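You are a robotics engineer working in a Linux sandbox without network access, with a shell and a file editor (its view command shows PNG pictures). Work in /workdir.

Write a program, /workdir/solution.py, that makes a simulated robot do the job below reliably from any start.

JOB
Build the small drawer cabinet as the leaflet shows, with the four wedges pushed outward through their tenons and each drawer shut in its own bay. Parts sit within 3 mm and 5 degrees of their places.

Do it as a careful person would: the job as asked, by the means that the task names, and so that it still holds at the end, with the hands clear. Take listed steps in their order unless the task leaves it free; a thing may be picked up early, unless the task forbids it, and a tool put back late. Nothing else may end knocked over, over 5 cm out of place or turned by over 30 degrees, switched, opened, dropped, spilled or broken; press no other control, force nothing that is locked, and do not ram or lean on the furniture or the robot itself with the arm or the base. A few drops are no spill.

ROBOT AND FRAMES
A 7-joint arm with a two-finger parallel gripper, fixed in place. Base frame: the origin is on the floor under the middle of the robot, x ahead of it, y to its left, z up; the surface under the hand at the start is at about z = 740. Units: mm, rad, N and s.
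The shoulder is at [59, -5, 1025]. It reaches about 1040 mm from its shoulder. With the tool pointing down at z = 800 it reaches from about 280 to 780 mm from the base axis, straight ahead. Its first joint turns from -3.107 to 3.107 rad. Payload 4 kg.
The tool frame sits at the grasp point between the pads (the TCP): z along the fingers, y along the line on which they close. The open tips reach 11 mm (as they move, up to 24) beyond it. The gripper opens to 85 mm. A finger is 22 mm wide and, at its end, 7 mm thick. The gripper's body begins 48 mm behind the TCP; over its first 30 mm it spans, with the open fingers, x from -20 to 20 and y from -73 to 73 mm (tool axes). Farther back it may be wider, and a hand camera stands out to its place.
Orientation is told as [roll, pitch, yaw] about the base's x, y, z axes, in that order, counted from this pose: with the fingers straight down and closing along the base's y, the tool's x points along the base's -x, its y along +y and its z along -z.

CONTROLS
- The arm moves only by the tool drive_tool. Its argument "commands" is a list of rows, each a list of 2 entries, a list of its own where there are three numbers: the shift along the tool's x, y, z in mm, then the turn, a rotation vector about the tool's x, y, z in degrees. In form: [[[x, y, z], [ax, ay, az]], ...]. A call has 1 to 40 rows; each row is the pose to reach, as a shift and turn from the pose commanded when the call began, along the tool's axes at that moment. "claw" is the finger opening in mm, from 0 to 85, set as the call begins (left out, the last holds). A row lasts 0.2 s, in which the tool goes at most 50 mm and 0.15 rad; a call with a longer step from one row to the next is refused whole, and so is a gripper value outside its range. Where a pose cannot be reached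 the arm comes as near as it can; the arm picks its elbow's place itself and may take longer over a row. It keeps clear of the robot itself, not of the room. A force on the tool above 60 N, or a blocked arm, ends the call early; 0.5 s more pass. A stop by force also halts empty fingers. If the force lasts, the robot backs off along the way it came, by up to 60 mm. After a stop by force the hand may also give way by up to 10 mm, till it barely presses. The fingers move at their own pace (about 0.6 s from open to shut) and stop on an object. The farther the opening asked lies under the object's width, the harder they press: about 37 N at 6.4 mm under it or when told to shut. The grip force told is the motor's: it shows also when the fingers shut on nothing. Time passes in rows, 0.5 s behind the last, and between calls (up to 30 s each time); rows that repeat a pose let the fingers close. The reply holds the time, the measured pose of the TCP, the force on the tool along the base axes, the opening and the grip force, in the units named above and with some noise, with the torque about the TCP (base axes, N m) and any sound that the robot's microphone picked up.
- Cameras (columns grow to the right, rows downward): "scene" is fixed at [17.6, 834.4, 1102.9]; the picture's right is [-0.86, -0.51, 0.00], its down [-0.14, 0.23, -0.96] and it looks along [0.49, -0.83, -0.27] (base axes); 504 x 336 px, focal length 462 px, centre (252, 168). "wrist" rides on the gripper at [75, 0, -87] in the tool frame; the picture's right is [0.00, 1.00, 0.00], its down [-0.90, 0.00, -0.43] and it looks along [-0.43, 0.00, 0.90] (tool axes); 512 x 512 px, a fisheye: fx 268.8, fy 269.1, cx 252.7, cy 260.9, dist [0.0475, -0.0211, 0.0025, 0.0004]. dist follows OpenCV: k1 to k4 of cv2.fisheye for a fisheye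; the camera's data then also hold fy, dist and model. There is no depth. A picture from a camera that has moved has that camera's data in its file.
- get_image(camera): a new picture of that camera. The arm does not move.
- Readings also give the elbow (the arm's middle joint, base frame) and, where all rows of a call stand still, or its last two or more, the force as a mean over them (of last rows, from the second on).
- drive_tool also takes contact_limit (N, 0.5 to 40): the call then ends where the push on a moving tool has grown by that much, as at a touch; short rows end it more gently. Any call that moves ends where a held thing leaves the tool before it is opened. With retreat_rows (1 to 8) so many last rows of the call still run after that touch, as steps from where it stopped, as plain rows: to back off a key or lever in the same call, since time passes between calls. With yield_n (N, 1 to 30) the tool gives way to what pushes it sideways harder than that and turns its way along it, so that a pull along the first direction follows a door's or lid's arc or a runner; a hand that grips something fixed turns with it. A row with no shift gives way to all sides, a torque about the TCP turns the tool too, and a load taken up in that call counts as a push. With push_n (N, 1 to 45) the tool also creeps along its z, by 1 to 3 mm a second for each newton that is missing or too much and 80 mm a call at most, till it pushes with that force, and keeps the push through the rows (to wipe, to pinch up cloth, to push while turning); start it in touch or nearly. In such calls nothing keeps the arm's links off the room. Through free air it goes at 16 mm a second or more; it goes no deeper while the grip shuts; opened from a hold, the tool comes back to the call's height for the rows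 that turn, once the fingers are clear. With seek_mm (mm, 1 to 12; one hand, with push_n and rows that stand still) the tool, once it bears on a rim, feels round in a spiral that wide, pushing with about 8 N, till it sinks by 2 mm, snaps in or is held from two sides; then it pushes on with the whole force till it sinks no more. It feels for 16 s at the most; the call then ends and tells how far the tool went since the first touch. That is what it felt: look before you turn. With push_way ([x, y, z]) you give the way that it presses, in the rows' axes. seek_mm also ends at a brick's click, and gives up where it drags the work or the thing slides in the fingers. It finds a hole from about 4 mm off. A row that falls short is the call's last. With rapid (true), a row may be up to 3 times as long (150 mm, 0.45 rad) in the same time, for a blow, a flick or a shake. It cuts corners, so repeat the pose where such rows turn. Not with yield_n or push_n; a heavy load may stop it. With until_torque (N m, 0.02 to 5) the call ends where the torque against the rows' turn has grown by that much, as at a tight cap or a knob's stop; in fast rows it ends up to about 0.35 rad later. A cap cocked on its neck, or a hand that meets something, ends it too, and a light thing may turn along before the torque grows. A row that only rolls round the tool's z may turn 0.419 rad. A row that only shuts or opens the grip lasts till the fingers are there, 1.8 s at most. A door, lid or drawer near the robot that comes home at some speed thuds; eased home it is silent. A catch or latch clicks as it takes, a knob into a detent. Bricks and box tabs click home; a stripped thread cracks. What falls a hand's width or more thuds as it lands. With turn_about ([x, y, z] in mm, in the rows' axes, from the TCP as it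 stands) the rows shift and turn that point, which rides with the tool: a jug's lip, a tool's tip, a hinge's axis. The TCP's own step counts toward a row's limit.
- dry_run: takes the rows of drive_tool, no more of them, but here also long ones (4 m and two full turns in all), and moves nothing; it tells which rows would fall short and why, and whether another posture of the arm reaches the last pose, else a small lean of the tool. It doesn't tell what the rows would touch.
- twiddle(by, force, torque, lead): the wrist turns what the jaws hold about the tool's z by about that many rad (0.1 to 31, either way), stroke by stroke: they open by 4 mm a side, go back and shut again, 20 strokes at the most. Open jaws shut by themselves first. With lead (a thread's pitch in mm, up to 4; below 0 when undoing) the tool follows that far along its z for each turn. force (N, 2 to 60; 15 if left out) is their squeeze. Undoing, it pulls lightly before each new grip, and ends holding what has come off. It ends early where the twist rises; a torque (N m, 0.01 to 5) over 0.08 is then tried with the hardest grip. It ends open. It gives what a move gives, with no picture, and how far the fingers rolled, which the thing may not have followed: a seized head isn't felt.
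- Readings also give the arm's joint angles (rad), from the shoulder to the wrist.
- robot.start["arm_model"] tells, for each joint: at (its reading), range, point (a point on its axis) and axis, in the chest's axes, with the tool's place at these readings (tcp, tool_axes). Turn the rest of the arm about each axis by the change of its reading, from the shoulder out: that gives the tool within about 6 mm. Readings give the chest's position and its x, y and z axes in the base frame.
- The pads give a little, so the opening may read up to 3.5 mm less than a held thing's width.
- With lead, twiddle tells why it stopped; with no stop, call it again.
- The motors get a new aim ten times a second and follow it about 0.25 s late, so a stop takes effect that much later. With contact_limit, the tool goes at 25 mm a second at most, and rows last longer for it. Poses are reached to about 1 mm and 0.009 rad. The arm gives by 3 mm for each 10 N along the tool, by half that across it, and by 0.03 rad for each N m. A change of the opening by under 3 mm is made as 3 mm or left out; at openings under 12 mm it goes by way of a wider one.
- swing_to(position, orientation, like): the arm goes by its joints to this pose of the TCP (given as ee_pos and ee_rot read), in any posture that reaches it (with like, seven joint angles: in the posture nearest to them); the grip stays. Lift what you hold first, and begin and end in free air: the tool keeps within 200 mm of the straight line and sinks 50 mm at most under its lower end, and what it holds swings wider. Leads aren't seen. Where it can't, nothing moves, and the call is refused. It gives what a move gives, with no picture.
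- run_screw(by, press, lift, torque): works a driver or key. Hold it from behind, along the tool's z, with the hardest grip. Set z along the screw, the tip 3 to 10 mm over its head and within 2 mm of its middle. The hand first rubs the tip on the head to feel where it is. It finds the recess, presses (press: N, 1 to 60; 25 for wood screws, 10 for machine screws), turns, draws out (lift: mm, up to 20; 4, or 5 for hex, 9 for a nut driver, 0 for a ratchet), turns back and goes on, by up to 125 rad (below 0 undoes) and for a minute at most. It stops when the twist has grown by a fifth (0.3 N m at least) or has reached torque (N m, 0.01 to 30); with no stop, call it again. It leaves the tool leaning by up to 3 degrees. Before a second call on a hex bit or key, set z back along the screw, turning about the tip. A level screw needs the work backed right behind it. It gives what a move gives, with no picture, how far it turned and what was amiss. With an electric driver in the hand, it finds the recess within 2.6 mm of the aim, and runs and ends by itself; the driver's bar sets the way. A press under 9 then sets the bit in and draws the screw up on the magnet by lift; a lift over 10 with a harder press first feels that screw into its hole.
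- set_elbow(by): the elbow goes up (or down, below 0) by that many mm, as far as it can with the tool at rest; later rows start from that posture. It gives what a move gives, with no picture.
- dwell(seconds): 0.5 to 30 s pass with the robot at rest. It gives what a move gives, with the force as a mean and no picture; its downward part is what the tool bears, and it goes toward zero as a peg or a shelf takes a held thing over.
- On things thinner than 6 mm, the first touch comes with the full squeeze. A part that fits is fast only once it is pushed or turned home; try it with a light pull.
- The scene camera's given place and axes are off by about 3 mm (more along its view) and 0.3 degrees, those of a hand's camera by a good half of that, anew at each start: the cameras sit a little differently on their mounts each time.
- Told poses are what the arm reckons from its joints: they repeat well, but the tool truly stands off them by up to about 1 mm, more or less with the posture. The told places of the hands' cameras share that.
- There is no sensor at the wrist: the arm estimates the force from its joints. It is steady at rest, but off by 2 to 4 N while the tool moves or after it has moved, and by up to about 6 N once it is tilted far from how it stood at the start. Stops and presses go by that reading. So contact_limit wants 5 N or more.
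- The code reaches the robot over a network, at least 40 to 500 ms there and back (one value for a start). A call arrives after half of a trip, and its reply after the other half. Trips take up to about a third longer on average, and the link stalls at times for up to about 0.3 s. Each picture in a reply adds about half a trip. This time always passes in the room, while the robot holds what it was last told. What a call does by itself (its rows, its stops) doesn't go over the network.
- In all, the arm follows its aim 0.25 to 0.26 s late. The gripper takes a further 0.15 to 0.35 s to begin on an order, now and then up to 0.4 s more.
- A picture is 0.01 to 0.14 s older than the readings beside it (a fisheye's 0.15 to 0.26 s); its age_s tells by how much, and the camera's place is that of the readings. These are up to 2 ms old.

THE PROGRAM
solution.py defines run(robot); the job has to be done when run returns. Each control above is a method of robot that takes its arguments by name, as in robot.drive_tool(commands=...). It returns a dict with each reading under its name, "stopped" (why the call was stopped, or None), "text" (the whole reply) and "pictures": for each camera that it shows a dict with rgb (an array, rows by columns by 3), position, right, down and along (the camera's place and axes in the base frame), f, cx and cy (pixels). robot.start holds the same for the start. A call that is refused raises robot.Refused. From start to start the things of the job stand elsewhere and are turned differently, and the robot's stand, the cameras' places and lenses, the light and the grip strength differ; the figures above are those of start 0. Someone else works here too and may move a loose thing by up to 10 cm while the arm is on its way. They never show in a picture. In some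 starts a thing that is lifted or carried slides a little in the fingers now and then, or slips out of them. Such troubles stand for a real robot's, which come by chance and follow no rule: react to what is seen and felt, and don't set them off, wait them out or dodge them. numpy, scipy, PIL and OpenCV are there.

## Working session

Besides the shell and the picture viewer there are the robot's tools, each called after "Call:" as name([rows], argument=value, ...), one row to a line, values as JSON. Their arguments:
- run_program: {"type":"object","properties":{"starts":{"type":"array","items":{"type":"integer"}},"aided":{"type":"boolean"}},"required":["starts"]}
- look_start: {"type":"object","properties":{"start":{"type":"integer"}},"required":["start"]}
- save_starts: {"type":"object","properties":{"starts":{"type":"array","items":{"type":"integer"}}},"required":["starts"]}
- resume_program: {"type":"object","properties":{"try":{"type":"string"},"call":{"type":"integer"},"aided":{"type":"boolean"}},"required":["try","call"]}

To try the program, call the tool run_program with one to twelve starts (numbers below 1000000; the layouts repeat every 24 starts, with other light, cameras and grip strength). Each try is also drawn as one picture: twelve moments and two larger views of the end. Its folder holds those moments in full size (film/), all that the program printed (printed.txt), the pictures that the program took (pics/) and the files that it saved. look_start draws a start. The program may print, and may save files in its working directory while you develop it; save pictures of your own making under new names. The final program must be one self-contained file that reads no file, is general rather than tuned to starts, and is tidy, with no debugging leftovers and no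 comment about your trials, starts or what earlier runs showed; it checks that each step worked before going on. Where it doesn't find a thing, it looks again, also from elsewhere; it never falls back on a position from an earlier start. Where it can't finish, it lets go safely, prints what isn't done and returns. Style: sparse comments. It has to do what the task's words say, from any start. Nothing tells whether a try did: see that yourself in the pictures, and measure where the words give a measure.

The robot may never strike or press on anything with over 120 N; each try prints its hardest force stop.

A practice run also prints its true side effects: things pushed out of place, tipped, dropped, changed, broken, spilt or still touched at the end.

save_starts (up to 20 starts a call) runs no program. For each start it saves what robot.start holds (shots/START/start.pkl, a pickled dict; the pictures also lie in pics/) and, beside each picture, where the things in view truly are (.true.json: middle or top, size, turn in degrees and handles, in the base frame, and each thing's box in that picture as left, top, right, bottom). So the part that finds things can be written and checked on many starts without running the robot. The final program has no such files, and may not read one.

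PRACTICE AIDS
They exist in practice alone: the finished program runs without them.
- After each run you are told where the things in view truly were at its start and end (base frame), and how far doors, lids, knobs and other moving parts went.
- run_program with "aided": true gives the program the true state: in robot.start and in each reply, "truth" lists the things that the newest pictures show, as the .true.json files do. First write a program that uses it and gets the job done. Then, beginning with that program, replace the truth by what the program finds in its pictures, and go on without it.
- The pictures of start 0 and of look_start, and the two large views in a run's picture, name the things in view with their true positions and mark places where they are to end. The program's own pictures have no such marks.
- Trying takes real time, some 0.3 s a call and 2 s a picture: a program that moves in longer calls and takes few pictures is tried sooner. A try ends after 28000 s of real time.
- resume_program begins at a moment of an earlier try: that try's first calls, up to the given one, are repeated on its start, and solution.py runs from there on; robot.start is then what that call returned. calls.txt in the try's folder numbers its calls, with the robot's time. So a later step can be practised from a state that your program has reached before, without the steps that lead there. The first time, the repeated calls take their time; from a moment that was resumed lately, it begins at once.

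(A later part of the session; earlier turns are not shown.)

```bash
cd /workdir && wc -l src/* && cat src/a_geom.py
```

```text
  353 src/a_geom.py
  200 src/b_see.py
  131 src/c_find.py
  269 src/d_arm.py
  287 src/e_plan.py
  304 src/f_hand.py
  295 src/g_job.py
 1839 total
"""Builds the small drawer cabinet: plinth, sides, back, dividers, shelves, top, wedges, drawers."""
import contextlib
import copy
import functools
import itertools
from collections import namedtuple

import cv2
import numpy as np
from scipy.ndimage import gaussian_filter1d
from scipy.spatial.transform import Rotation

TABLE = 740.0
X, Y, Z = np.eye(3)
DOWN = np.diag([1.0, -1.0, -1.0])
READ_ZERO = np.diag([-1.0, 1.0, -1.0])
UPPER_ARM, FOREARM = 420.8, 314.4


# ---------------------------------------------------------------- geometry

def spin(vector):
    return Rotation.from_rotvec(vector).as_matrix()


def frame(pos=(0, 0, 0), yaw=0.0, rot=None):
    T = np.eye(4)
    T[:3, :3] = spin(Z * np.radians(yaw)) if rot is None else rot
    T[:3, 3] = pos
    return T


def inv(T):
    return frame(-T[:3, :3].T @ T[:3, 3], rot=T[:3, :3].T)


def apply(T, points):
    return np.asarray(points, float) @ T[:3, :3].T + T[:3, 3]


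def shifted(T, shift):
    return frame(T[:3, 3] + shift, rot=T[:3, :3])


def nudged(T, step, pivot=(0, 0, 0)):
    """T moved by a shift and a rotation vector along its own axes, about a point of its own."""
    R = spin(step[3:6])
    return T @ frame(np.add(step[:3], pivot) - R @ pivot, rot=R)


def yaw_of(T):
    return np.degrees(np.arctan2(T[1, 0], T[0, 0]))


def level(T, ground):
    """T set level, at the height of another pose."""
    return frame((*T[:2, 3], ground[2, 3]), yaw_of(T))


def lean_of(T):
    return np.degrees(np.arccos(np.clip(T[2, 2], -1, 1)))


def apart(A, B, point=(0, 0, 0)):
    turn = Rotation.from_matrix(A[:3, :3].T @ B[:3, :3]).magnitude()
    return np.linalg.norm(apply(A, point) - apply(B, point)), np.degrees(turn)


def unit(v):
    return v / (np.linalg.norm(v, axis=-1, keepdims=True) + 1e-12)


def wrap(a):
    return (a + np.pi) % (2 * np.pi) - np.pi


def grid(*axes):
    return np.stack(np.meshgrid(*axes, indexing='ij'), -1).reshape(-1, len(axes)).astype(float)


def span(lo, hi, step):
    return np.linspace(lo, hi, int(np.ceil((hi - lo) / step - 1e-6)) + 1)


class Boxes:
    """Oriented boxes, each given as (frame, (x0, x1, y0, y1, z0, z1))."""

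    def __init__(self, items):
        limits = np.array([b for _, b in items], float).reshape(-1, 3, 2)
        frames = np.array([T for T, _ in items]).reshape(-1, 4, 4)
        self.axes = frames[:, :3, :3]
        self.half = (limits[:, :, 1] - limits[:, :, 0]) / 2
        self.mid = np.einsum('nij,nj->ni', self.axes, limits.mean(2)) + frames[:, :3, 3]

    def local(self, points, pick=slice(None)):
        return (points[None] - self.mid[pick, None]) @ self.axes[pick]

    def distance(self, points, pick=slice(None)):
        q = np.abs(self.local(points, pick)) - self.half[pick, None]
        return np.sqrt((np.maximum(q, 0) ** 2).sum(-1)) + np.minimum(q.max(-1), 0)

    def clearance(self, balls, enough=30.0):
        """The smallest gap to balls given as rows of x, y, z, radius."""
        best = enough
        for chunk in np.array_split(balls, max(1, len(balls) // 300)):
            mid = chunk[:, :3].mean(0)
            reach = (np.linalg.norm(chunk[:, :3] - mid, axis=1) + chunk[:, 3]).max()
            pick = self.distance(mid[None])[:, 0] < reach + best
            if pick.any():
                best = min(best, (self.distance(chunk[:, :3], pick) - chunk[:, 3]).min())
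        return best

    def hide(self, eye, points, grow=-0.25):
        """Which points can't be seen from the eye."""
        if not len(self.mid) or not len(points):
            return np.zeros(len(points), bool)
        origin = self.local(eye[None])
        way = self.local(points) - origin + 1e-9
        half = self.half[:, None] + grow
        a, b = (-half - origin) / way, (half - origin) / way
        enter, leave = np.minimum(a, b).max(-1), np.maximum(a, b).min(-1)
        return ((enter < leave) & (enter < 1) & (leave > 0)).any(0)


# ---------------------------------------------------------------- the gripper

def finger_joints(gap):
    """In the tool's y, z: the pivots and ends of one finger's links, and how far its tip reaches."""
    a = np.arcsin((gap / 2 - 5.5) / 57)
    pivot, crank = np.array([12.7, -77.5]), np.array([30.6, -84.0])
    knuckle = pivot + 57 * np.array([np.sin(a), np.cos(a)])
    outer = crank + 32.5 * np.array([np.cos(0.5 - a), np.sin(0.5 - a)])
    return pivot, knuckle, knuckle + (19.5, -5), outer, crank, knuckle[1] + 45


def tip_reach(gap):
    return finger_joints(gap)[-1]


def finger_links(gap):
    """Bars of one finger: two ends in y, z, half the thickness and half the width."""
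    pivot, knuckle, heel, outer, crank, tip = finger_joints(gap)
    face = gap / 2
    return [((face + 3.25, tip - 3.25), (face + 3.25, tip - 34), 3.25, 11),
            ((face + 9.5, tip - 10), (face + 9.5, tip - 42), 3.5, 7.5),
            (knuckle, pivot, 6.5, 19), (knuckle, heel, 6.5, 14), (heel, outer, 7, 14), (outer, crank, 8, 8)]


def gripper_boxes(tool, gap):
    boxes = [(tool, (-20, 20, -22, 22, -85, -50)), (tool, (-20, 20, -40, 40, -110, -74))]
    for (a, b, r, width), side in itertools.product(finger_links(min(gap, 85)), (-1, 1)):
        y, z = np.subtract(b, a) * (side, 1)
        bar = frame((0, side * a[0], a[1]), rot=spin(X * np.arctan2(z, y)))
        boxes.append((tool @ bar, (-width, width, -r, np.hypot(y, z) + r, -r, r)))
    return boxes


@functools.lru_cache(None)
def gripper_balls(gap):
    balls = []
    for a, b, r, width in finger_links(gap):
        steps = span(0, 1, 1.7 * r / np.linalg.norm(np.subtract(b, a)))
        for t, x in grid(steps, span(r - width, width - r, 1.9 * r)):
            y, z = np.add(a, t * np.subtract(b, a))
            balls += [(x, y, z, r), (x, -y, z, r)]
    balls += [(x, y, -62, 11) for x in (-8, 8) for y in (-12, 0, 12)]
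    balls += [(0, y, -85, 20) for y in (-23, 0, 23)]
    balls += [(26 * np.cos(a), 26 * np.sin(a), -115, 14) for a in np.arange(10) * np.pi / 5]
    balls += [(0, 0, -z, 42) for z in range(140, 330, 25)]
    balls += [(-45, y, -z, 12) for y in (-9, 9) for z in (94, 107, 120)]
    balls += [(x, y, z, 10) for x, z in ((74, -102), (87, -97), (80, -114), (93, -109)) for y in (-6, 6)]
    balls += [(55, 0, -120, 11)] + [(x, y, -150, 21) for x in (52, 80) for y in (-27, 0, 27)]
    return np.array(balls, float)


# ---------------------------------------------------------------- the parts

class Shape:
    """Solid boxes and sampled edges. A pale edge is brighter on its face's side."""

    def __init__(self, *boxes, step=4.0):
        self.boxes, self.step, self.samples = list(boxes), step, np.zeros((0, 13))
        self.limits = np.array(boxes, float).reshape(-1, 3, 2)
        self.lo, self.hi = self.limits[:, :, 0].min(0), self.limits[:, :, 1].max(0)
        self.middle = (self.lo + self.hi) / 2

    def edge(self, a, b, normal, pale=False):
        """Seen from outside, the face lies to the left of the way from a to b."""
        a, b = np.array(a, float), np.array(b, float)
        length = np.linalg.norm(b - a)
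        count = max(4, round(length / self.step))
        along = unit(b - a)
        rest = np.r_[along, np.cross(along, normal), normal, pale]
        ends = min(1.5, length / 4) / length
        rows = [np.r_[a + t * (b - a), rest] for t in np.linspace(ends, 1 - ends, count)]
        self.samples = np.vstack([self.samples, rows])

    def face(self, points, normal, pale=False, hole=False, skip=()):
        points = np.array(points, float)
        following = np.roll(points, -1, 0)
        forward = (np.cross(points, following).sum(0) @ normal > 0) != hole
        for k, (a, b) in enumerate(zip(points, following)):
            if k not in skip:
                self.edge(*((a, b) if forward else (b, a)), normal, pale)

    def flat(self, x0, x1, y0, y1, z, **how):
        self.face([(x0, y0, z), (x1, y0, z), (x1, y1, z), (x0, y1, z)], Z, **how)

    def prism(self, profile, x0, x1, skip=()):
        """A profile in y, z, given anticlockwise, drawn out along x."""
        for x, normal in ((x0, -X), (x1, X)):
            self.face([(x, *p) for p in profile], normal, skip=skip)
        for k, (a, b) in enumerate(zip(profile, profile[1:] + profile[:1])):
            if k not in skip:
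                normal = unit(np.array([0.0, b[1] - a[1], a[0] - b[0]]))
                self.face([(x0, *a), (x1, *a), (x1, *b), (x0, *b)], normal)

    def block(self, x0, x1, y0, y1, z0, z1, skip=()):
        self.prism([(y0, z0), (y1, z0), (y1, z1), (y0, z1)], x0, x1, skip)

    @functools.lru_cache(None)
    def balls(self):
        balls = []
        for limits in self.limits:
            r = min(6.0, np.ptp(limits, axis=1).min() / 2)
            centres = grid(*[span(lo + r, hi - r, 16) for lo, hi in limits])
            balls.append(np.c_[centres, np.full(len(centres), r)])
        return np.vstack(balls)


def joined(pieces):
    """One shape from pieces given as (shape, frame), turned by right angles only."""
    s = Shape(*[np.sort(apply(T, np.reshape(box, (3, 2)).T), 0).T.ravel() for shape, T in pieces for box in shape.boxes])
    for shape, T in pieces:
        rows = shape.samples.copy()
        rows[:, :12] = (rows[:, :12].reshape(-1, 3) @ T[:3, :3].T).reshape(-1, 12)
        rows[:, :3] += T[:3, 3]
        s.samples = np.vstack([s.samples, rows])
    return s


def plinth_shape():
    s = Shape((-125, 125, -55, 55, 0, 24))
    s.flat(-125, 125, -55, 55, 24, pale=True)
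    for k in (-1, 1):
        s.flat(105 * k - 6.4, 105 * k + 6.4, -25.4, 25.4, 24, pale=True, hole=True)
        s.flat(34.5 * k - 4.9, 34.5 * k + 4.9, -38.9, 33.9, 24, pale=True, hole=True)
    return s


def side_shape(inward):
    """The origin lies between the shoulders; the grooved face looks along inward times x."""
    s = Shape((-6, 6, -45, 45, 0, 151.2), (-6, 6, -25, 25, -14, 0),
              (-6, 6, -33, -7, 151.2, 186), (-6, 6, 7, 33, 151.2, 186), step=5)
    half = [(25, -12), (25, 0), (45, 0), (45, 151.2), (33, 151.2), (33, 184), (7, 184), (7, 151.2)]
    s.prism(half + [(-y, z) for y, z in half[::-1]], -6, 6, skip=(5, 9, 15))
    for x, y in grid((-6, 6), (-20, 20)):
        s.face([(x, y - 5.4, 162.2), (x, y + 5.4, 162.2), (x, y + 5.4, 176), (x, y - 5.4, 176)], X * x / 6, hole=True)
    for y0, y1, z0, z1 in ((-45, 33.6, 41.6, 51.4), (-45, 33.6, 96.6, 106.4), (33.6, 40.4, 0, 151.2)):
        corners = [(6 * inward, y, z) for y, z in ((y0, z0), (y1, z0), (y1, z1), (y0, z1))]
        s.face(corners, X * inward, hole=True, skip=(1, 3) if z0 else (0, 2))
    return s


def back_shape():
    s = Shape((-103.5, 103.5, -3, 3, 0, 151), step=6)
    s.block(-103.5, 103.5, -3, 3, 0.7, 150.6)
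    return s


def divider_shape():
    s = Shape((-4.5, 4.5, -36, 36, 0, 49), step=3)
    s.block(-4.5, 4.5, -36, 36, 0.7, 48.3)
    return s


def shelf_shape():
    s = Shape((-103.5, 103.5, -39, 39, 0, 9), (-96, 96, -39, -33, 9, 23))
    for k in (-1, 1):
        corners = [(k * x, y, 9) for x, y in ((4.9, -33), (4.9, 33), (103.5, 33), (103.5, -39))]
        s.face(corners, Z, pale=True, skip=(1, 3))
        s.face([(k * x, y, 7.5) for x, y in ((7, 39), (100, 39), (100, 0))], Z, pale=True, skip=(1, 2))
    s.flat(-96, 96, -39, -33, 23)
    s.face([(-96, -39, 9), (96, -39, 9), (96, -39, 23), (-96, -39, 23)], -Y, skip=(0, 2))
    s.face([(-96, -33, 9), (96, -33, 9), (96, -33, 23), (-96, -33, 23)], Y, skip=(2,))
    s.edge((-103.5, -39, 0), (103.5, -39, 0), -Y)
    return s


def top_shape():
    s = Shape((-125, 125, -55, 55, 0, 12), (-33, 33, -6, 6, 12, 44), (-22, 22, -6, 6, 44, 58))
    s.flat(-125, 125, -55, 55, 12, pale=True)
    for x, y in grid((-105, 105), (-20, 20)):
        s.flat(x - 6.4, x + 6.4, y - 13.4, y + 13.4, 12, pale=True, hole=True)
    return s


def wedge_shape():
    """The tip points along y."""
    s = Shape((-5, 5, -24, -8, 0, 14), (-5, 5, -8, 8, 0, 11.7), (-5, 5, 8, 24, 0, 8.5), step=2.5)
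    s.face([(-5, 20, 9.6), (-5, -24, 16), (5, -24, 16), (5, 20, 9.6)], unit(np.array([0, 7, 48])), skip=(3,))
    s.face([(-5, -24, 0), (5, -24, 0), (5, -24, 16), (-5, -24, 16)], -Y, skip=(2,))
    s.edge((4, 24, 9), (-4, 24, 9), Z)
    s.edge((4, 24, 0.7), (-4, 24, 0.7), Y)
    for k in (-1, 1):
        s.face([(5 * k, y, z) for y, z in ((-24, 0), (20, 0), (20, 9.6), (-24, 16))], X * k, skip=(1, 2))
    return s


def drawer_shape():
    s = Shape((-29, -25, -39, 38, 0, 40), (25, 29, -39, 38, 0, 40), (-29, 29, -39, -33, 0, 40),
              (-28, 28, 35, 39, 0, 39), (-29, 29, -39, 38, 0, 4), (-6, 6, -55, -39, 11, 23), step=3)
    s.face([(-29, 35, 40), (-29, -39, 40), (29, -39, 40), (29, 35, 40)], Z, skip=(3,))
    s.flat(-25, 25, -33, 35, 40, hole=True)
    s.edge((27, 39, 38.6), (-27, 39, 38.6), Z)
    for k in (-1, 1):
        s.face([(29 * k, y, z) for y, z in ((-39, 0), (37, 0), (37, 40), (-39, 40))], X * k, skip=(2,))
    s.face([(x, -39, z) for x, z in ((-29, 0), (29, 0), (29, 40), (-29, 40))], -Y, skip=(2,))
    return s


def stand_shape(length, width):
    s = Shape((-length / 2, length / 2, -width / 2, width / 2, 0, 24), step=6)
    s.flat(-length / 2, length / 2, -width / 2, width / 2, 24)
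    return s


def foot_shape(x):
    """The short edge under one end of the back."""
    s = Shape(*SHAPES['back'].boxes, step=0.6)
    s.edge((x, -2, 0), (x, 2, 0), X * np.sign(x))
    return s


def pads_shape():
    """The pads of the open fingers, in the tool's frame."""
    s = Shape((-10, 10, 45, 48, -25, 8), (-10, 10, -48, -45, -25, 8), step=1)
    for k in (-1, 1):
        s.face([(11, k * y, z) for y, z in ((43.95, 8.05), (49.1, 8.05), (49.1, -25.9), (43.95, -25.9))], X)
        s.face([(x, k * 42.6, z) for x, z in ((10, 11.6), (-11, 11.45), (-11, -23))], -k * Y, skip=(2,))
    return s


DRAWERS = ('blue drawer', 'red drawer', 'yellow drawer')
SHAPES = {'plinth': plinth_shape(), 'left side': side_shape(1), 'right side': side_shape(-1), 'back': back_shape(),
          'divider': divider_shape(), 'shelf': shelf_shape(), 'top': top_shape(), 'wedge': wedge_shape(),
          'rack': stand_shape(280, 104), 'holder': stand_shape(140, 40), **dict.fromkeys(DRAWERS, drawer_shape())}
STANDS = [('rack', frame()), ('holder', frame((295, 73, 0)))]
RACKED = [('left side', frame((-117, 0, 24))), ('right side', frame((-67, 0, 24))), ('back', frame((295, 73, 6))),
          *[('divider', frame((x, 0, 10))) for x in (-15, 29, 73, 117)]]
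SHAPES['kit'] = joined([(SHAPES[kind], T) for kind, T in STANDS + RACKED])
FEET = [foot_shape(x) for x in (-103.5, 103.5)]
EDGE_ON = ('back', 'divider')
```

```bash
cd /workdir && cat src/b_see.py src/c_find.py
```

```text
# ---------------------------------------------------------------- pictures

HAND_EYE = frame((75, 0, -86.9), rot=spin(-Y * np.arctan2(0.43, 0.9)) @ spin(Z * np.pi / 2))


def camera_pose(picture):
    axes = np.array([picture[k] for k in ('right', 'down', 'along')], float).T
    return frame(picture['position'], rot=Rotation.from_matrix(axes).as_matrix())


class View:
    """A picture of the hand camera. mount corrects the camera's told place."""

    def __init__(self, picture, hand_eye, gap, mount):
        self.lens = picture['f'], picture['fy'], picture['cx'] - 0.5, picture['cy'] - 0.5, np.asarray(picture['dist'])
        self.told = camera_pose(picture)
        self.tool, self.gap, self.mount = self.told @ inv(hand_eye), gap, mount
        self.rgb = np.asarray(picture['rgb'], np.float32)
        r, g, b = cv2.split(cv2.GaussianBlur(self.rgb, (0, 0), 0.6))
        self.tones = cv2.merge([(r + g + b) / 3, r - g, (r + g) / 2 - b])
        r, g, b = (np.log(cv2.GaussianBlur(c, (0, 0), 0.6) + 4) for c in (r, g, b))
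        self.hues = cv2.merge([g, r - g, g - b])
        self.disc = np.zeros(self.rgb.shape[:2], np.uint8)
        cv2.circle(self.disc, (round(self.lens[2]), round(self.lens[3])), 289, 1, -1)
        self.disc[:6], self.disc[-6:], self.disc[:, :6], self.disc[:, -6:] = 0, 0, 0, 0
        hand = np.array([apply(T, grid(*np.reshape(box, (3, 2)))) for T, box in gripper_boxes(self.tool, gap)])
        self.open = self.disc & cv2.erode(self.paint(np.ones_like(self.disc), hand), np.ones((7, 7), np.uint8))

    @property
    def camera(self):
        return self.told @ self.mount

    @property
    def eye(self):
        return self.camera[:3, 3]

    def project(self, points):
        fx, fy, cx, cy, k = self.lens
        c = apply(inv(self.camera), points)
        r = np.hypot(c[..., 0], c[..., 1]) + 1e-9
        t = np.minimum(np.arctan2(r, c[..., 2]), 1.5)
        t2 = t * t
        scale = t * (1 + t2 * (k[0] + t2 * (k[1] + t2 * (k[2] + t2 * k[3])))) / r
        return np.stack([cx + fx * scale * c[..., 0], cy + fy * scale * c[..., 1]], -1)

    def paint(self, mask, solids):
        """Clears the mask where the solids show, each given by eight corners."""
        solids = solids[(apply(inv(self.camera), solids)[..., 2] > 0).any(1)]
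        for uv in self.project((solids[:, :, None] + solids[:, None]).reshape(-1, 64, 3) / 2):
            cv2.fillConvexPoly(mask, cv2.convexHull(uv.round().astype(np.int32)), 0)
        return mask

    def of_hand(self):
        """The same picture with the gripper not masked out, for what is held in front of it."""
        view = copy.copy(self)
        view.open = self.disc
        return view

    def beside(self, boxes):
        """The pixels that show none of the boxes."""
        solids = []
        for T, box in boxes:
            cuts = [span(lo - 1.5, hi + 1.5, 80) for lo, hi in np.reshape(box, (3, 2))]
            solids += [apply(T, grid(*piece)) for piece in itertools.product(*[zip(c, c[1:]) for c in cuts])]
        return self.paint(self.open.copy(), np.reshape(solids, (-1, 8, 3)))

    def sample(self, image, uv, smooth=True):
        flat = np.asarray(uv, np.float32).reshape(-1, 2)
        padded = np.vstack([flat, np.zeros((-len(flat) % 512, 2), np.float32)]).reshape(-1, 512, 2)
        out = cv2.remap(image, padded, None, cv2.INTER_LINEAR if smooth else cv2.INTER_NEAREST)
        return out.reshape(-1, *image.shape[2:])[:len(flat)].reshape(*uv.shape[:-1], *image.shape[2:])

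    def sees(self, points, solids):
        seen = self.sample(self.open, self.project(points), False) > 0
        seen[seen] = ~solids.hide(self.eye, points[seen])
        return seen


class Edges:
    """The edge strength across each visible edge sample of a shape, within reach pixels."""
    STEP = 0.5

    def __init__(self, view, shape, T, others, reach):
        self.view, s = view, shape.samples
        points = apply(T, s[:, :3])
        along, out, normal = (s[:, k:k + 3] @ T[:3, :3].T for k in (3, 6, 9))
        facing = (unit(view.eye - points) * normal).sum(1) > 0.06
        solids = Boxes([(T, b) for b in shape.boxes] + others)
        self.index = np.flatnonzero(facing)
        if len(self.index):
            self.index = self.index[view.sees(points[facing] + 0.1 * normal[facing], solids)]
        self.count = len(self.index)
        if not self.count:
            return
        self.points, along, out = points[self.index], along[self.index], out[self.index]
        self.uv = view.project(self.points)
        lens = np.stack([view.project(self.points + 0.1 * e) - self.uv for e in np.eye(3)], -1) * 10
        tangent = unit(np.einsum('nij,nj->ni', lens, along))
        across = tangent[:, ::-1] * (1, -1)
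        across *= np.sign(np.einsum('ni,nij,nj->n', across, lens, out))[:, None]
        self.across, self.pull = across, np.einsum('ni,nij->nj', across, lens)
        self.offsets = np.arange(-reach, reach + 0.01, self.STEP)
        wide = np.arange(-reach - 0.5, reach + 0.51, self.STEP)
        uv = self.uv[:, None] + wide[:, None] * across[:, None]
        tones = sum(view.sample(view.tones, uv + k * tangent[:, None]) for k in (-1.3, 0, 1.3)) / 3
        fall = tones[:, :-2] - tones[:, 2:]
        pale = s[self.index, 12:13] > 0
        strength = np.where(pale, fall[..., 0] + 0.5 * fall[..., 2],
                            np.sqrt((fall ** 2) @ (1.0, 2.0, 1.5)))
        self.strength = np.maximum(strength, 0) * view.sample(view.open, uv[:, 1:-1], False)
        self.level = 1.5 + 0.04 * tones[:, 1:-1, 0]

    def peaks(self):
        """For each offset: how much it counts as an edge, and the exact offset of that edge."""
        g = self.strength
        left, right = np.roll(g, 1, 1), np.roll(g, -1, 1)
        peak = (g >= left) & (g > right)
        peak[:, [0, -1]] = False
        exact = self.offsets + self.STEP * np.clip((right - left) / (2 * (2 * g - left - right) + 1e-6), -1, 1)
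        nearby = cv2.dilate(g.astype(np.float32), np.ones((1, 11), np.uint8))
        return peak * g ** 2 / (g ** 2 + self.level ** 2) * g / (nearby + 1e-6), exact

    def match(self, width):
        """The offset to the likeliest edge of each sample, and its weight."""
        worth, exact = self.peaks()
        worth = worth * np.exp(-0.5 * (exact / width) ** 2)
        best, rows = worth.argmax(1), np.arange(self.count)
        return exact[rows, best], worth[rows, best]

    def jacobian(self, T, pivot):
        arm = self.points - apply(T, pivot)
        return np.hstack([self.pull @ T[:3, :3], np.cross(arm, self.pull) @ T[:3, :3]])


def spread(x=0.0, y=0.0, z=0.0, rx=0.0, ry=0.0, rz=0.0):
    """How far a pose may be off along and about its own axes, in mm and degrees."""
    return np.r_[x, y, z, np.radians([rx, ry, rz])]


def edges_in(views, shape, T, others, reach):
    return [e for e in (Edges(v, shape, T, others, reach) for v in views) if e.count]


def search(views, shape, T, limits, others, pivot):
    """The best poses on a grid over the three loosest ways to move."""
    size = np.r_[1, 1, 1, np.full(3, np.linalg.norm(shape.hi - shape.lo) / 2)]
    loose = np.argsort(-limits * size)[:3]
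    found = edges_in(views, shape, T, others, 2)
    if not found:
        return []
    J = np.vstack([e.jacobian(T, pivot) for e in found])[:, loose]
    pixels = np.percentile(np.abs(J), 90, axis=0) * limits[loose]
    steps = grid(*[np.linspace(-1, 1, 2 * int(np.clip(np.ceil(p / 1.5), 1, 9)) + 1) for p in pixels])
    steps *= limits[loose]
    reach = int(np.clip(pixels.sum(), 4, 40))
    worth = np.vstack([e.peaks()[0] for e in edges_in(views, shape, T, others, reach)]).astype(np.float32)
    blur = max(2.0, pixels.max() / 5)
    worth = np.minimum(cv2.GaussianBlur(worth, (0, 1), blur) * blur * 2.5, 1)
    rows = np.arange(0, len(J), max(1, len(J) // 250))
    at = np.clip(np.rint((steps @ J[rows].T + reach) / Edges.STEP).astype(int), 0, worth.shape[1] - 1)
    score, poses = worth[rows, at].mean(1), []
    for _ in range(2):
        best = steps[score.argmax()]
        step = np.zeros(6)
        step[loose] = best
        poses.append(nudged(T, step, pivot))
        score[np.sqrt((((steps - best) @ J[rows].T) ** 2).mean(1)) < 3] = -1
    return poses


class Fit:
    """A shape's pose, refined until its edges lie on those in the pictures."""

    def __init__(self, views, shape, T, limits, others=(), pivot=None, coarse=True):
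        self.views, self.shape, self.others, self.limits = views, shape, list(others), limits
        self.pivot = shape.middle if pivot is None else np.array(pivot, float)
        self.prior = T
        starts = [T] + (search(views, shape, T, limits, self.others, self.pivot) if coarse else [])
        self.score, self.count, self.T, self.doubt = max((self.refine(s) for s in starts), key=lambda r: r[0])

    def refine(self, T):
        free = self.limits > 0
        stiff = 4 / self.limits[free] ** 2
        for width in (2.5, 1.8, 1.2, 0.9, 0.7):
            found = edges_in(self.views, self.shape, T, self.others, 6 if width > 1.5 else 4)
            if sum(e.count for e in found) < 8:
                return 0.0, 0, T, self.limits
            J = np.vstack([e.jacobian(T, self.pivot) for e in found])[:, free]
            offset, worth = np.hstack([e.match(width) for e in found])
            back = inv(T) @ self.prior
            home = np.r_[apply(back, self.pivot) - self.pivot, Rotation.from_matrix(back[:3, :3]).as_rotvec()]
            normal = J.T @ (J * worth[:, None]) + np.diag(stiff)
            step = np.zeros(6)
            step[free] = np.linalg.solve(normal, J.T @ (offset * worth) + stiff * home[free])
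            T = nudged(T, step, self.pivot)
        doubt = np.zeros(6)
        doubt[free] = np.sqrt(np.diag(np.linalg.inv(normal)))
        return worth.mean(), len(worth), T, doubt


# ---------------------------------------------------------------- finding things

def table_hue(views):
    """The commonest colour where the table should be."""
    points = grid(span(-900, 900, 15), span(-900, 900, 15), [TABLE])
    points = points[np.abs(np.hypot(points[:, 0], points[:, 1]) - 680) < 220]
    hues = []
    for view in views:
        uv = view.project(points[np.linalg.norm(points - view.eye, axis=1) < 650])
        hues += list(view.sample(view.hues, uv)[view.sample(view.open, uv, False) > 0])
    hues = np.array(hues)
    tried = hues[::len(hues) // 150]
    alike = np.exp(-0.5 * (((tried[:, None] - hues) / (0.15, 0.03, 0.03)) ** 2).sum(-1))
    weight = alike[alike.sum(1).argmax()]
    return weight @ hues / weight.sum()


def likeness(colour, hues):
    """From -1 to 1, for hues taken against the table's: brightness, red over green, green over blue."""
    light, red, yellow = np.moveaxis(hues, -1, 0)
    tests = {'pale': [(yellow - 0.075) / 0.03, (light + yellow - 0.15) / 0.2, (0.21 - red) / 0.04],
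             'brown': [(red - 0.14) / 0.04, (0.45 - red) / 0.08, (0.45 - yellow) / 0.1],
             'dark': [(red - 0.09) / 0.05, (0.5 - red) / 0.08, (0.25 - yellow) / 0.05, (0.3 - light) / 0.1],
             'blue': [(-red - 0.04) / 0.05, (-yellow - 0.15) / 0.08],
             'red': [(red - 0.37) / 0.06, (0.35 - yellow) / 0.1],
             'yellow': [(yellow - 0.38) / 0.08],
             'brass': [(yellow - 0.25) / 0.15],
             'green': [(0.02 - red) / 0.08, (yellow - 0.1) / 0.05],
             'table': [(0.06 - np.abs(red)) / 0.02, (0.2 - np.abs(yellow)) / 0.02, (0.35 - light - yellow) / 0.1]}
    return np.clip(np.min(tests[colour], 0), -1, 1)


# colour, the outline's height, length and width, and the turns in which that outline looks the same
OUTLINES = {'kit': ('brown', 24, 280, 104, (0, 180)), 'plinth': ('pale', 24, 250, 110, (0, 180)),
            'top': ('pale', 12, 250, 110, (0,)), 'shelf': ('pale', 9, 207, 76, (0, 180)),
            'wedge': ('dark', 9, 12, 48, (0, 180)), 'divider': ('brown', 25, 20, 72, (0,)),
            **{name: (name.split()[0], 25, 62, 82, (0, 90, 180, 270)) for name in DRAWERS}}

# what shows a part's front: its colour, where it lies and which way it looks
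MARKS = {'plinth': ('green', grid(span(-110, 110, 20), [-55], [11]), -Y),
         'shelf': ('brown', grid(span(-80, 80, 20), [-36], [23]), Z),
         **dict.fromkeys(DRAWERS, ('brass', grid((-2, 2), (-51, -48), [23.5]), Z))}


class Finder:
    """Looks for things by their colours and outlines, and proves them by their edges."""

    def __init__(self, views):
        self.table, self.depth_doubt = table_hue(views), 4.0

    def colour_at(self, views, colour, points, known):
        """The likeness at the points, mostly from the nearest view; 0 where none shows them."""
        total, weights = np.zeros(len(points)), np.full(len(points), 1e-4)
        for view in views:
            distance = np.linalg.norm(points - view.eye, axis=1)
            near = np.flatnonzero(distance < 760)
            if len(near):
                uv = view.project(points[near])
                weight = (400 / distance[near]) ** 6 * view.sample(view.beside(known), uv, False)
                total[near] += weight * likeness(colour, view.sample(view.hues, uv) - self.table)
                weights[near] += weight
        return total / weights

    def outlines(self, views, kind, area, known, count):
        colour, height, length, width, _ = OUTLINES[kind]
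        T, (x0, x1, y0, y1) = area
        cell = float(np.clip(min(length, width) / 20, 2, 5))
        xs, ys = np.arange(x0, x1, cell), np.arange(y0, y1, cell)
        image = self.colour_at(views, colour, apply(T, grid(xs, ys, [height])), known)
        image = np.maximum(image, 0).reshape(len(xs), len(ys)).astype(np.float32)
        reach = int(np.hypot(length, width) / 2 / cell) + 5
        offsets = grid(*[np.arange(-reach, reach + 1) * cell] * 2, [0])
        yaws, scores = np.arange(0, 180, 10 if length < 100 else 5), []
        for yaw in yaws:
            outside = (np.abs(apply(frame(yaw=-yaw), offsets)[:, :2]) - (length / 2, width / 2)).max(1)
            inner, ring = outside < -1, (outside > 2) & (outside < 10)
            kernel = (inner / inner.sum() - ring / ring.sum()).reshape(2 * reach + 1, -1)
            scores.append(cv2.filter2D(image, -1, kernel.astype(np.float32), borderType=cv2.BORDER_CONSTANT))
        best, turn, found = np.max(scores, 0), np.argmax(scores, 0), []
        for _ in range(count):
            i, j = np.unravel_index(best.argmax(), best.shape)
            if best[i, j] > 0.25:
                found.append((best[i, j], T @ frame((xs[i], ys[j], 0), yaws[turn[i, j]])))
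            cv2.circle(best, (int(j), int(i)), int(0.75 * min(max(length, width), 100) / cell), -1, -1)
        return found

    def marked(self, views, kind, T, known):
        """From -1 to 1: how well the mark on the part's front agrees with this pose."""
        if kind not in MARKS:
            return 0.0
        colour, points, normal = MARKS[kind]
        points, solids, votes = apply(T, points), Boxes([(T, b) for b in SHAPES[kind].boxes] + known), []
        for view in views:
            seen = points[view.sees(points, solids) & (unit(view.eye - points) @ T[:3, :3] @ normal > 0.18)]
            if len(seen):
                votes += list(likeness(colour, view.sample(view.hues, view.project(seen)) - self.table))
        return np.sum(votes) / (len(votes) + 2)

    def prove(self, views, kind, T, known, reach=12.0):
        """The best fit near a pose, in any of the turns that its outline leaves open."""
        shape, solids = SHAPES[kind], Boxes(known)
        corners = apply(T, grid(*np.linspace(shape.lo, shape.hi, 4).T[:2], [OUTLINES[kind][1]]))
        worth = [view.sees(corners, solids).mean() ** 2 / np.linalg.norm(view.eye - T[:3, 3]) for view in views]
        best = [views[k] for k in np.argsort(worth)[::-1][:3] if worth[k] >= 0.45 * max(worth)]
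        limits = spread(reach, reach, self.depth_doubt, 0, 0, 14 if OUTLINES[kind][2] < 100 else 5)
        fits = [Fit(best, shape, T @ frame(yaw=turn), limits, known) for turn in OUTLINES[kind][4]]
        merits = [fit.score + 0.15 * self.marked(views, kind, fit.T, known) for fit in fits]
        fit = fits[np.argmax(merits)]
        fit.lead = np.diff(sorted(merits + [0]))[-1]
        return fit

    def find(self, views, kind, area, known, tries=3):
        """The proven fits in an area, the likeliest first."""
        fits = [(worth, self.prove(views, kind, T, known)) for worth, T in self.outlines(views, kind, area, known, tries)]
        note('find', kind, [(round(float(w), 2), round(float(f.score), 2), f.count) for w, f in fits])  # dbg
        least = {'kit': (0, 0.33), 'plinth': (0.5, 0.5), 'top': (0.5, 0.55)}.get(kind, (0.6, 0.42))
        fits = [(worth + fit.score, fit) for worth, fit in fits if worth > least[0] and fit.score > least[1]]
        return [fit for _, fit in sorted(fits, key=lambda pair: -pair[0])]

    def leaflet(self, views, room, known):
        """Boxes for the board that leans at the back, slice by slice from where the bare table ends."""
        xs, ys, boxes = span(320, 840, 40), span(110, 450, 5), []
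        bare = self.colour_at(views, 'table', apply(room, grid(xs, ys, [0])), known).reshape(len(xs), -1)
        for x, row in zip(xs, bare):
            covered = (np.convolve(row < -0.3, np.ones(14), 'valid') > 9) & (row[:-13] < -0.3)
            if covered.any() or np.mean(row > 0.3) < 0.5:
                y = ys[covered.argmax()] if covered.any() else max(160, ys[row > 0.3].max(initial=0))
                boxes.append((room @ frame((x, y, 0), rot=spin(-X * np.pi / 6)), (-35, 35, 0, 170, 0, 310)))
        return boxes
```

```bash
cd /workdir && cat src/d_arm.py
```

```text
# ---------------------------------------------------------------- the arm

class Trouble(Exception):
    """A step didn't work out."""


class Failure(Exception):
    """The job can't go on."""


def tool_pose(x, y, z, heading, tilt):
    """The fingers close along a level line, and lean by tilt towards the heading of the camera's side."""
    c, s, ct, st = np.cos(heading), np.sin(heading), np.cos(tilt), np.sin(tilt)
    return np.array([[c * ct, s, c * st, x], [s * ct, -c, s * st, y], [st, 0, -ct, z], [0, 0, 0, 1]])


def tool_state(T):
    heading = np.arctan2(T[0, 1], -T[1, 1])
    return np.r_[T[:3, 3], heading, np.arctan2(T[0, 2] * np.cos(heading) + T[1, 2] * np.sin(heading), -T[2, 2])]


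def line(A, B, step=35.0):
    """Poses from just after A up to B."""
    turn = Rotation.from_matrix(A[:3, :3].T @ B[:3, :3]).as_rotvec()
    count = int(max(1, np.ceil(apart(A, B)[0] / step), np.ceil(np.linalg.norm(turn) / 0.13)))
    return [frame(A[:3, 3] + t * (B - A)[:3, 3], rot=A[:3, :3] @ spin(turn * t))
            for t in np.arange(1, count + 1) / count]


class Chain:
    """The joints. They follow a path as the arm does, by the least joint motion."""

    def __init__(self, start):
        model = start['arm_model']
        chest = frame(start['chest position'], rot=np.array(start['chest axes']).T)
        self.at, self.range = np.array(model['at']), np.array(model['range'])
        self.points, self.axes = apply(chest, model['point']), unit(np.array(model['axis']) @ chest[:3, :3].T)
        self.tool = chest @ frame(model['tcp'], rot=Rotation.from_matrix(np.array(model['tool_axes']).T).as_matrix())
        self.shoulder = np.r_[self.points[0, :2], self.points[1, 2]]
        self.hand = np.linalg.norm(self.points[5] - self.tool[:3, 3])
        self.range += np.outer([0.05, 0.05, 0.05, 0.03, 0.08, 0.04, 0], (1, -1))
        self.range[3, 0] = 0.22

    def forward(self, q):
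        R, t, points, axes = np.eye(3), np.zeros(3), [], []
        for point, axis, turn in zip(self.points, self.axes, spin(self.axes * (q - self.at)[:, None])):
            points.append(R @ point + t)
            axes.append(R @ axis)
            R = R @ turn
            t = points[-1] - R @ point
        return frame(t, rot=R) @ self.tool, np.array(points), np.array(axes)

    def follow(self, q, T):
        """The joints and their places at a nearby pose, or None where one comes to its end."""
        before = q
        for _ in range(6):
            now, points, axes = self.forward(q)
            error = np.r_[(T - now)[:3, 3] / 1000, Rotation.from_matrix(T[:3, :3] @ now[:3, :3].T).as_rotvec()]
            if np.abs(error).max() < 0.002:
                fine = (q >= self.range[:, 0]).all() and (q <= self.range[:, 1]).all()
                return (q, points) if fine and np.abs(q - before).max() < 0.7 else None
            J = np.hstack([np.cross(axes, now[:3, 3] - points) / 1000, axes]).T
            step = J.T @ np.linalg.solve(J @ J.T + 1e-6 * np.eye(6), error)
            if not self.range[6, 0] < q[6] + step[6] < self.range[6, 1]:
                J[:, 6] = 0
                step = J.T @ np.linalg.solve(J @ J.T + 1e-6 * np.eye(6), error)
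            q = q + step
        return None

    def slack(self, T):
        """By how many mm the wrist lies within the arm's reach."""
        wrist = T[:3, 3] - self.hand * T[:3, 2] - self.shoulder
        d = np.linalg.norm(wrist)
        if not 250 < d < 728:
            return min(d - 250, 728 - d)
        bend = np.arccos((d * d + FOREARM ** 2 - UPPER_ARM ** 2) / (2 * d * FOREARM))
        forearm = np.cos(bend) * wrist / d - np.sin(bend) * unit(Z - wrist * wrist[2] / d ** 2)
        return min(d - 250, 728 - d, 200 * (1.97 - np.arccos(np.clip(forearm @ T[:3, 2], -1, 1))))

    def sag(self, q):
        """How far the elbow lies under its highest place, for the same wrist."""
        points = self.forward(q)[1]
        axis = unit(points[5] - self.shoulder)
        out = points[3] - self.shoulder - axis * (axis @ (points[3] - self.shoulder))
        return np.linalg.norm(out) * np.sqrt(1 - axis[2] ** 2) - out[2]

    def polar(self, point):
        x, y = point[:2] - self.shoulder[:2]
        return np.hypot(x, y), np.arctan2(y, x)

    def place(self, radius, azimuth):
        return self.shoulder[:2] + radius * np.array([np.cos(azimuth), np.sin(azimuth)])


class Planner:
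    """Finds a way for a body (balls in the tool's frame) among solids."""

    def __init__(self, chain, solids, body, step):
        self.chain, self.solids, self.body, self.step = chain, solids, body, step
        self.random = np.random.default_rng(0)

    def clearance(self, T, enough=30.0):
        return self.solids.clearance(np.c_[apply(T, self.body[:, :3]), self.body[:, 3]], enough)

    def posture(self, q, poses):
        """The joints after the poses, or None where the arm can't follow or its links come too near."""
        for T in poses:
            found = self.chain.follow(q, T)
            if found is None:
                return None
            q, points = found
            links = np.vstack([np.linspace(points[2], points[3], 3), np.linspace(points[3], points[5], 6)[1:]])
            if self.solids.clearance(np.c_[links, np.full(len(links), 58.0)]) < 5:
                return None
        return q

    def sketch(self, a, b):
        """A random way between two states in radius, azimuth, height, heading and tilt."""
        pick, chance = self.random.uniform, lambda p: self.random.random() < p
        b = b.copy()
        if chance(0.35):
            b[3] -= 2 * np.pi * np.sign(b[3] - a[3] + 1e-9)
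        height = pick(min(a[2], b[2]), max(1150, a[2], b[2]))
        rise, sink, out, back = a.copy(), b.copy(), a.copy(), b.copy()
        for lifted, via in ((rise, out), (sink, back)):
            via[2] = max(via[2], height) if chance(0.8) else height
            lifted[2] += (via[2] - lifted[2]) * self.random.choice([0, 1, pick()])
            if chance(0.5):
                via[0] = pick(340, 640)
            if chance(0.3):
                via[4] *= pick(-0.2, 0.6)
        if chance(0.5):
            out[3], back[3] = a[3] + np.sort(pick(0, 1, 2)) * (b[3] - a[3])
        if chance(0.2):
            out[1] += pick(-0.3, 0.3)
            back[1] += pick(-0.3, 0.3)
        return np.array([a, rise, out, back, sink, b])

    def lengths(self, way):
        d = np.diff(way, axis=0)
        shift = np.sqrt(d[:, 0] ** 2 + (d[:, 1] * np.maximum(way[1:, 0], way[:-1, 0])) ** 2 + d[:, 2] ** 2)
        return np.ceil(np.maximum(shift / self.step, np.hypot(d[:, 3], d[:, 4]) / 0.13) - 1e-6).astype(int)

    def route(self, q, A, B, then=(), easy=False):
        """Poses from A to B, from where the arm can go on through the poses then."""
        a, b = (np.r_[self.chain.polar(s), s[2:]] for s in (tool_state(A), tool_state(B)))
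        b[3] = a[3] + wrap(b[3] - a[3])
        ways = [np.array([a, b])] + [self.sketch(a, b) for _ in range(500)]
        ways.sort(key=lambda way: self.lengths(way).sum())
        ends = [(T[:3, 3], T[:3, :3], self.clearance(T) - 1) for T in (A, B)]
        after = [T for P, Q in zip([B, *then], then) for T in line(P, Q)]
        for margin, wrist in ((22, 1.5), (10, 2.2), (5, 3.0))[:1 if easy else 3]:
            followed = {}
            for way in ways:
                turn = round(way[-1, 3], 2)
                if followed.get(turn, 0) >= 14:
                    continue
                states = [s for p, r, n in zip(way, way[1:], self.lengths(way)) for s in np.linspace(p, r, n + 1)[1:]]
                poses = [tool_pose(*self.chain.place(*s[:2]), *s[2:]) for s in states[:-1]]
                if self.blocked(poses, ends, margin):
                    continue
                poses = [T for P, Q in zip([A] + poses, poses + [B]) for T in line(P, Q, 48)]
                followed[turn] = followed.get(turn, 0) + 1
                last = self.posture(q, poses + after)
                if last is not None and abs(last[4]) < max(wrist, abs(q[4])):
                    return poses
        return None

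    def blocked(self, poses, ends, margin):
        for k in self.random.permutation(len(poses)):
            T = poses[k]
            need = min(margin, *(gap + 0.12 * np.linalg.norm(T[:3, 3] - p) + 5 * np.abs(T[:3, :3] - R).max()
                                 for p, R, gap in ends))
            if self.chain.slack(T) < 0 or self.clearance(T, margin) < need:
                return True
        return False


class Arm:
    """The robot's controls, and the pose that it was last told to take (aim)."""

    def __init__(self, robot):
        self.robot, self.chain, self.mount = robot, Chain(robot.start), np.eye(4)
        self.read(robot.start)
        self.aim = self.tool
        hand_eye = inv(self.tool) @ camera_pose(robot.start['pictures']['wrist'])
        self.hand_eye = HAND_EYE if np.less(apart(hand_eye, HAND_EYE), (2.5, 0.6)).all() else hand_eye

    def read(self, reply):
        self.tool = frame(reply['ee_pos'], rot=Rotation.from_euler('xyz', reply['ee_rot']).as_matrix() @ READ_ZERO)
        self.gap, self.q = reply['finger_gap'], np.array(reply['joint angles'])
        self.force, self.reply = np.array(reply['force']), reply

    def drive(self, poses, **options):
        """Goes through the poses and tells whether it got to the last."""
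        for first in range(0, len(poses), 40):
            start = self.aim
            rows = [inv(start) @ T for T in poses[first:first + 40]]
            commands = [[T[:3, 3].tolist(), Rotation.from_matrix(T[:3, :3]).as_rotvec(degrees=True).tolist()]
                        for T in rows]
            self.read(self.robot.drive_tool(commands=commands, **options))
            last = start @ rows[-1]
            self.aim = frame(last[:3, 3], rot=Rotation.from_matrix(last[:3, :3]).as_matrix())
            shift, turn = apart(self.aim, self.tool)
            if self.reply['stopped'] or shift > 7 or turn > 4:
                note('stop', self.reply['stopped'], 'off %.1f %.1f' % (shift, turn), self.force, self.q)  # dbg
                self.aim = self.halt([start] + poses[first:first + 40])
                return False
        return True

    def halt(self, poses):
        """The aim after a stop: on the poses' line, as far along as the tool got."""
        way = [T for A, B in zip(poses, poses[1:]) for T in line(A, B, 0.3 if apart(A, self.tool)[0] < 12 else 50)]
        nearest = min(way, key=lambda T: np.linalg.norm((T - self.tool)[:3, 3]))
        return nearest if np.less(apart(nearest, self.tool), (2.5, 1.5)).all() else self.tool

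    def settle(self):
        """In free air: draws the remembered aim towards the measured pose."""
        step = inv(self.aim) @ self.tool
        self.aim = nudged(self.aim, 0.25 * np.r_[step[:3, 3], Rotation.from_matrix(step[:3, :3]).as_rotvec()])

    def glide(self, poses, **options):
        """Like drive, but it sets off and comes to rest gently."""
        def between(A, B, share):
            turn = Rotation.from_matrix(A[:3, :3].T @ B[:3, :3]).as_rotvec()
            return frame(A[:3, 3] + share * (B - A)[:3, 3], rot=A[:3, :3] @ spin(turn * share))
        poses = [between(self.aim, poses[0], 0.35)] + poses
        return self.drive(poses[:-1] + [between(*poses[-2:], 0.7)] + poses[-1:] * 2, **options)

    def move(self, T, step=30.0, **options):
        return self.glide(line(self.aim, T, step), **options)

    def claw(self, opening):
        self.drive([self.aim], claw=float(opening))

    def raise_elbow(self):
        sag = self.chain.sag(self.q)
        if sag > 15:
            before = self.q  # dbg
            self.read(self.robot.set_elbow(by=float(sag + 5)))
            note('elbow', round(sag), round(self.chain.sag(self.q)), before, self.q, pose(inv(self.aim) @ self.tool))  # dbg
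            if apart(self.aim, self.tool)[0] > 2.5:
                self.aim = self.tool

    def swing(self, T):
        """Goes to a high pose with the elbow up."""
        azimuth = self.chain.polar(T[:3, 3])[1]
        like = [azimuth, 0.35, 0, 1.4, 0, 1.4, wrap(tool_state(T)[3] - azimuth)]
        angles = Rotation.from_matrix(T[:3, :3] @ READ_ZERO).as_euler('xyz')
        self.read(self.robot.swing_to(position=T[:3, 3].tolist(), orientation=angles.tolist(),
                                      like=list(map(float, like))))
        self.aim = T if apart(T, self.tool)[0] < 4 else self.tool

    def calibrate(self, view):
        """Corrects the camera's told place by where the open fingers show. Tells whether they do."""
        view, limits = view.of_hand(), spread(6, 6, 6, 0.3, 0.3, 0.3)
        fit = Fit([view], pads_shape(), view.tool, limits, (), self.hand_eye[:3, 3])
        fit = Fit([view], pads_shape(), fit.T, limits, (), self.hand_eye[:3, 3], False)
        if fit.score > 0.7:
            self.mount[:] = inv(view.told) @ view.tool @ inv(fit.T) @ view.told
        note('calibrated', round(fit.score, 2), pose(self.mount))  # dbg
        return fit.score > 0.7

    def look(self):
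        view = View(self.robot.get_image(camera='wrist')['pictures']['wrist'], self.hand_eye, self.gap, self.mount)
        self.tool = view.tool
        return view
```

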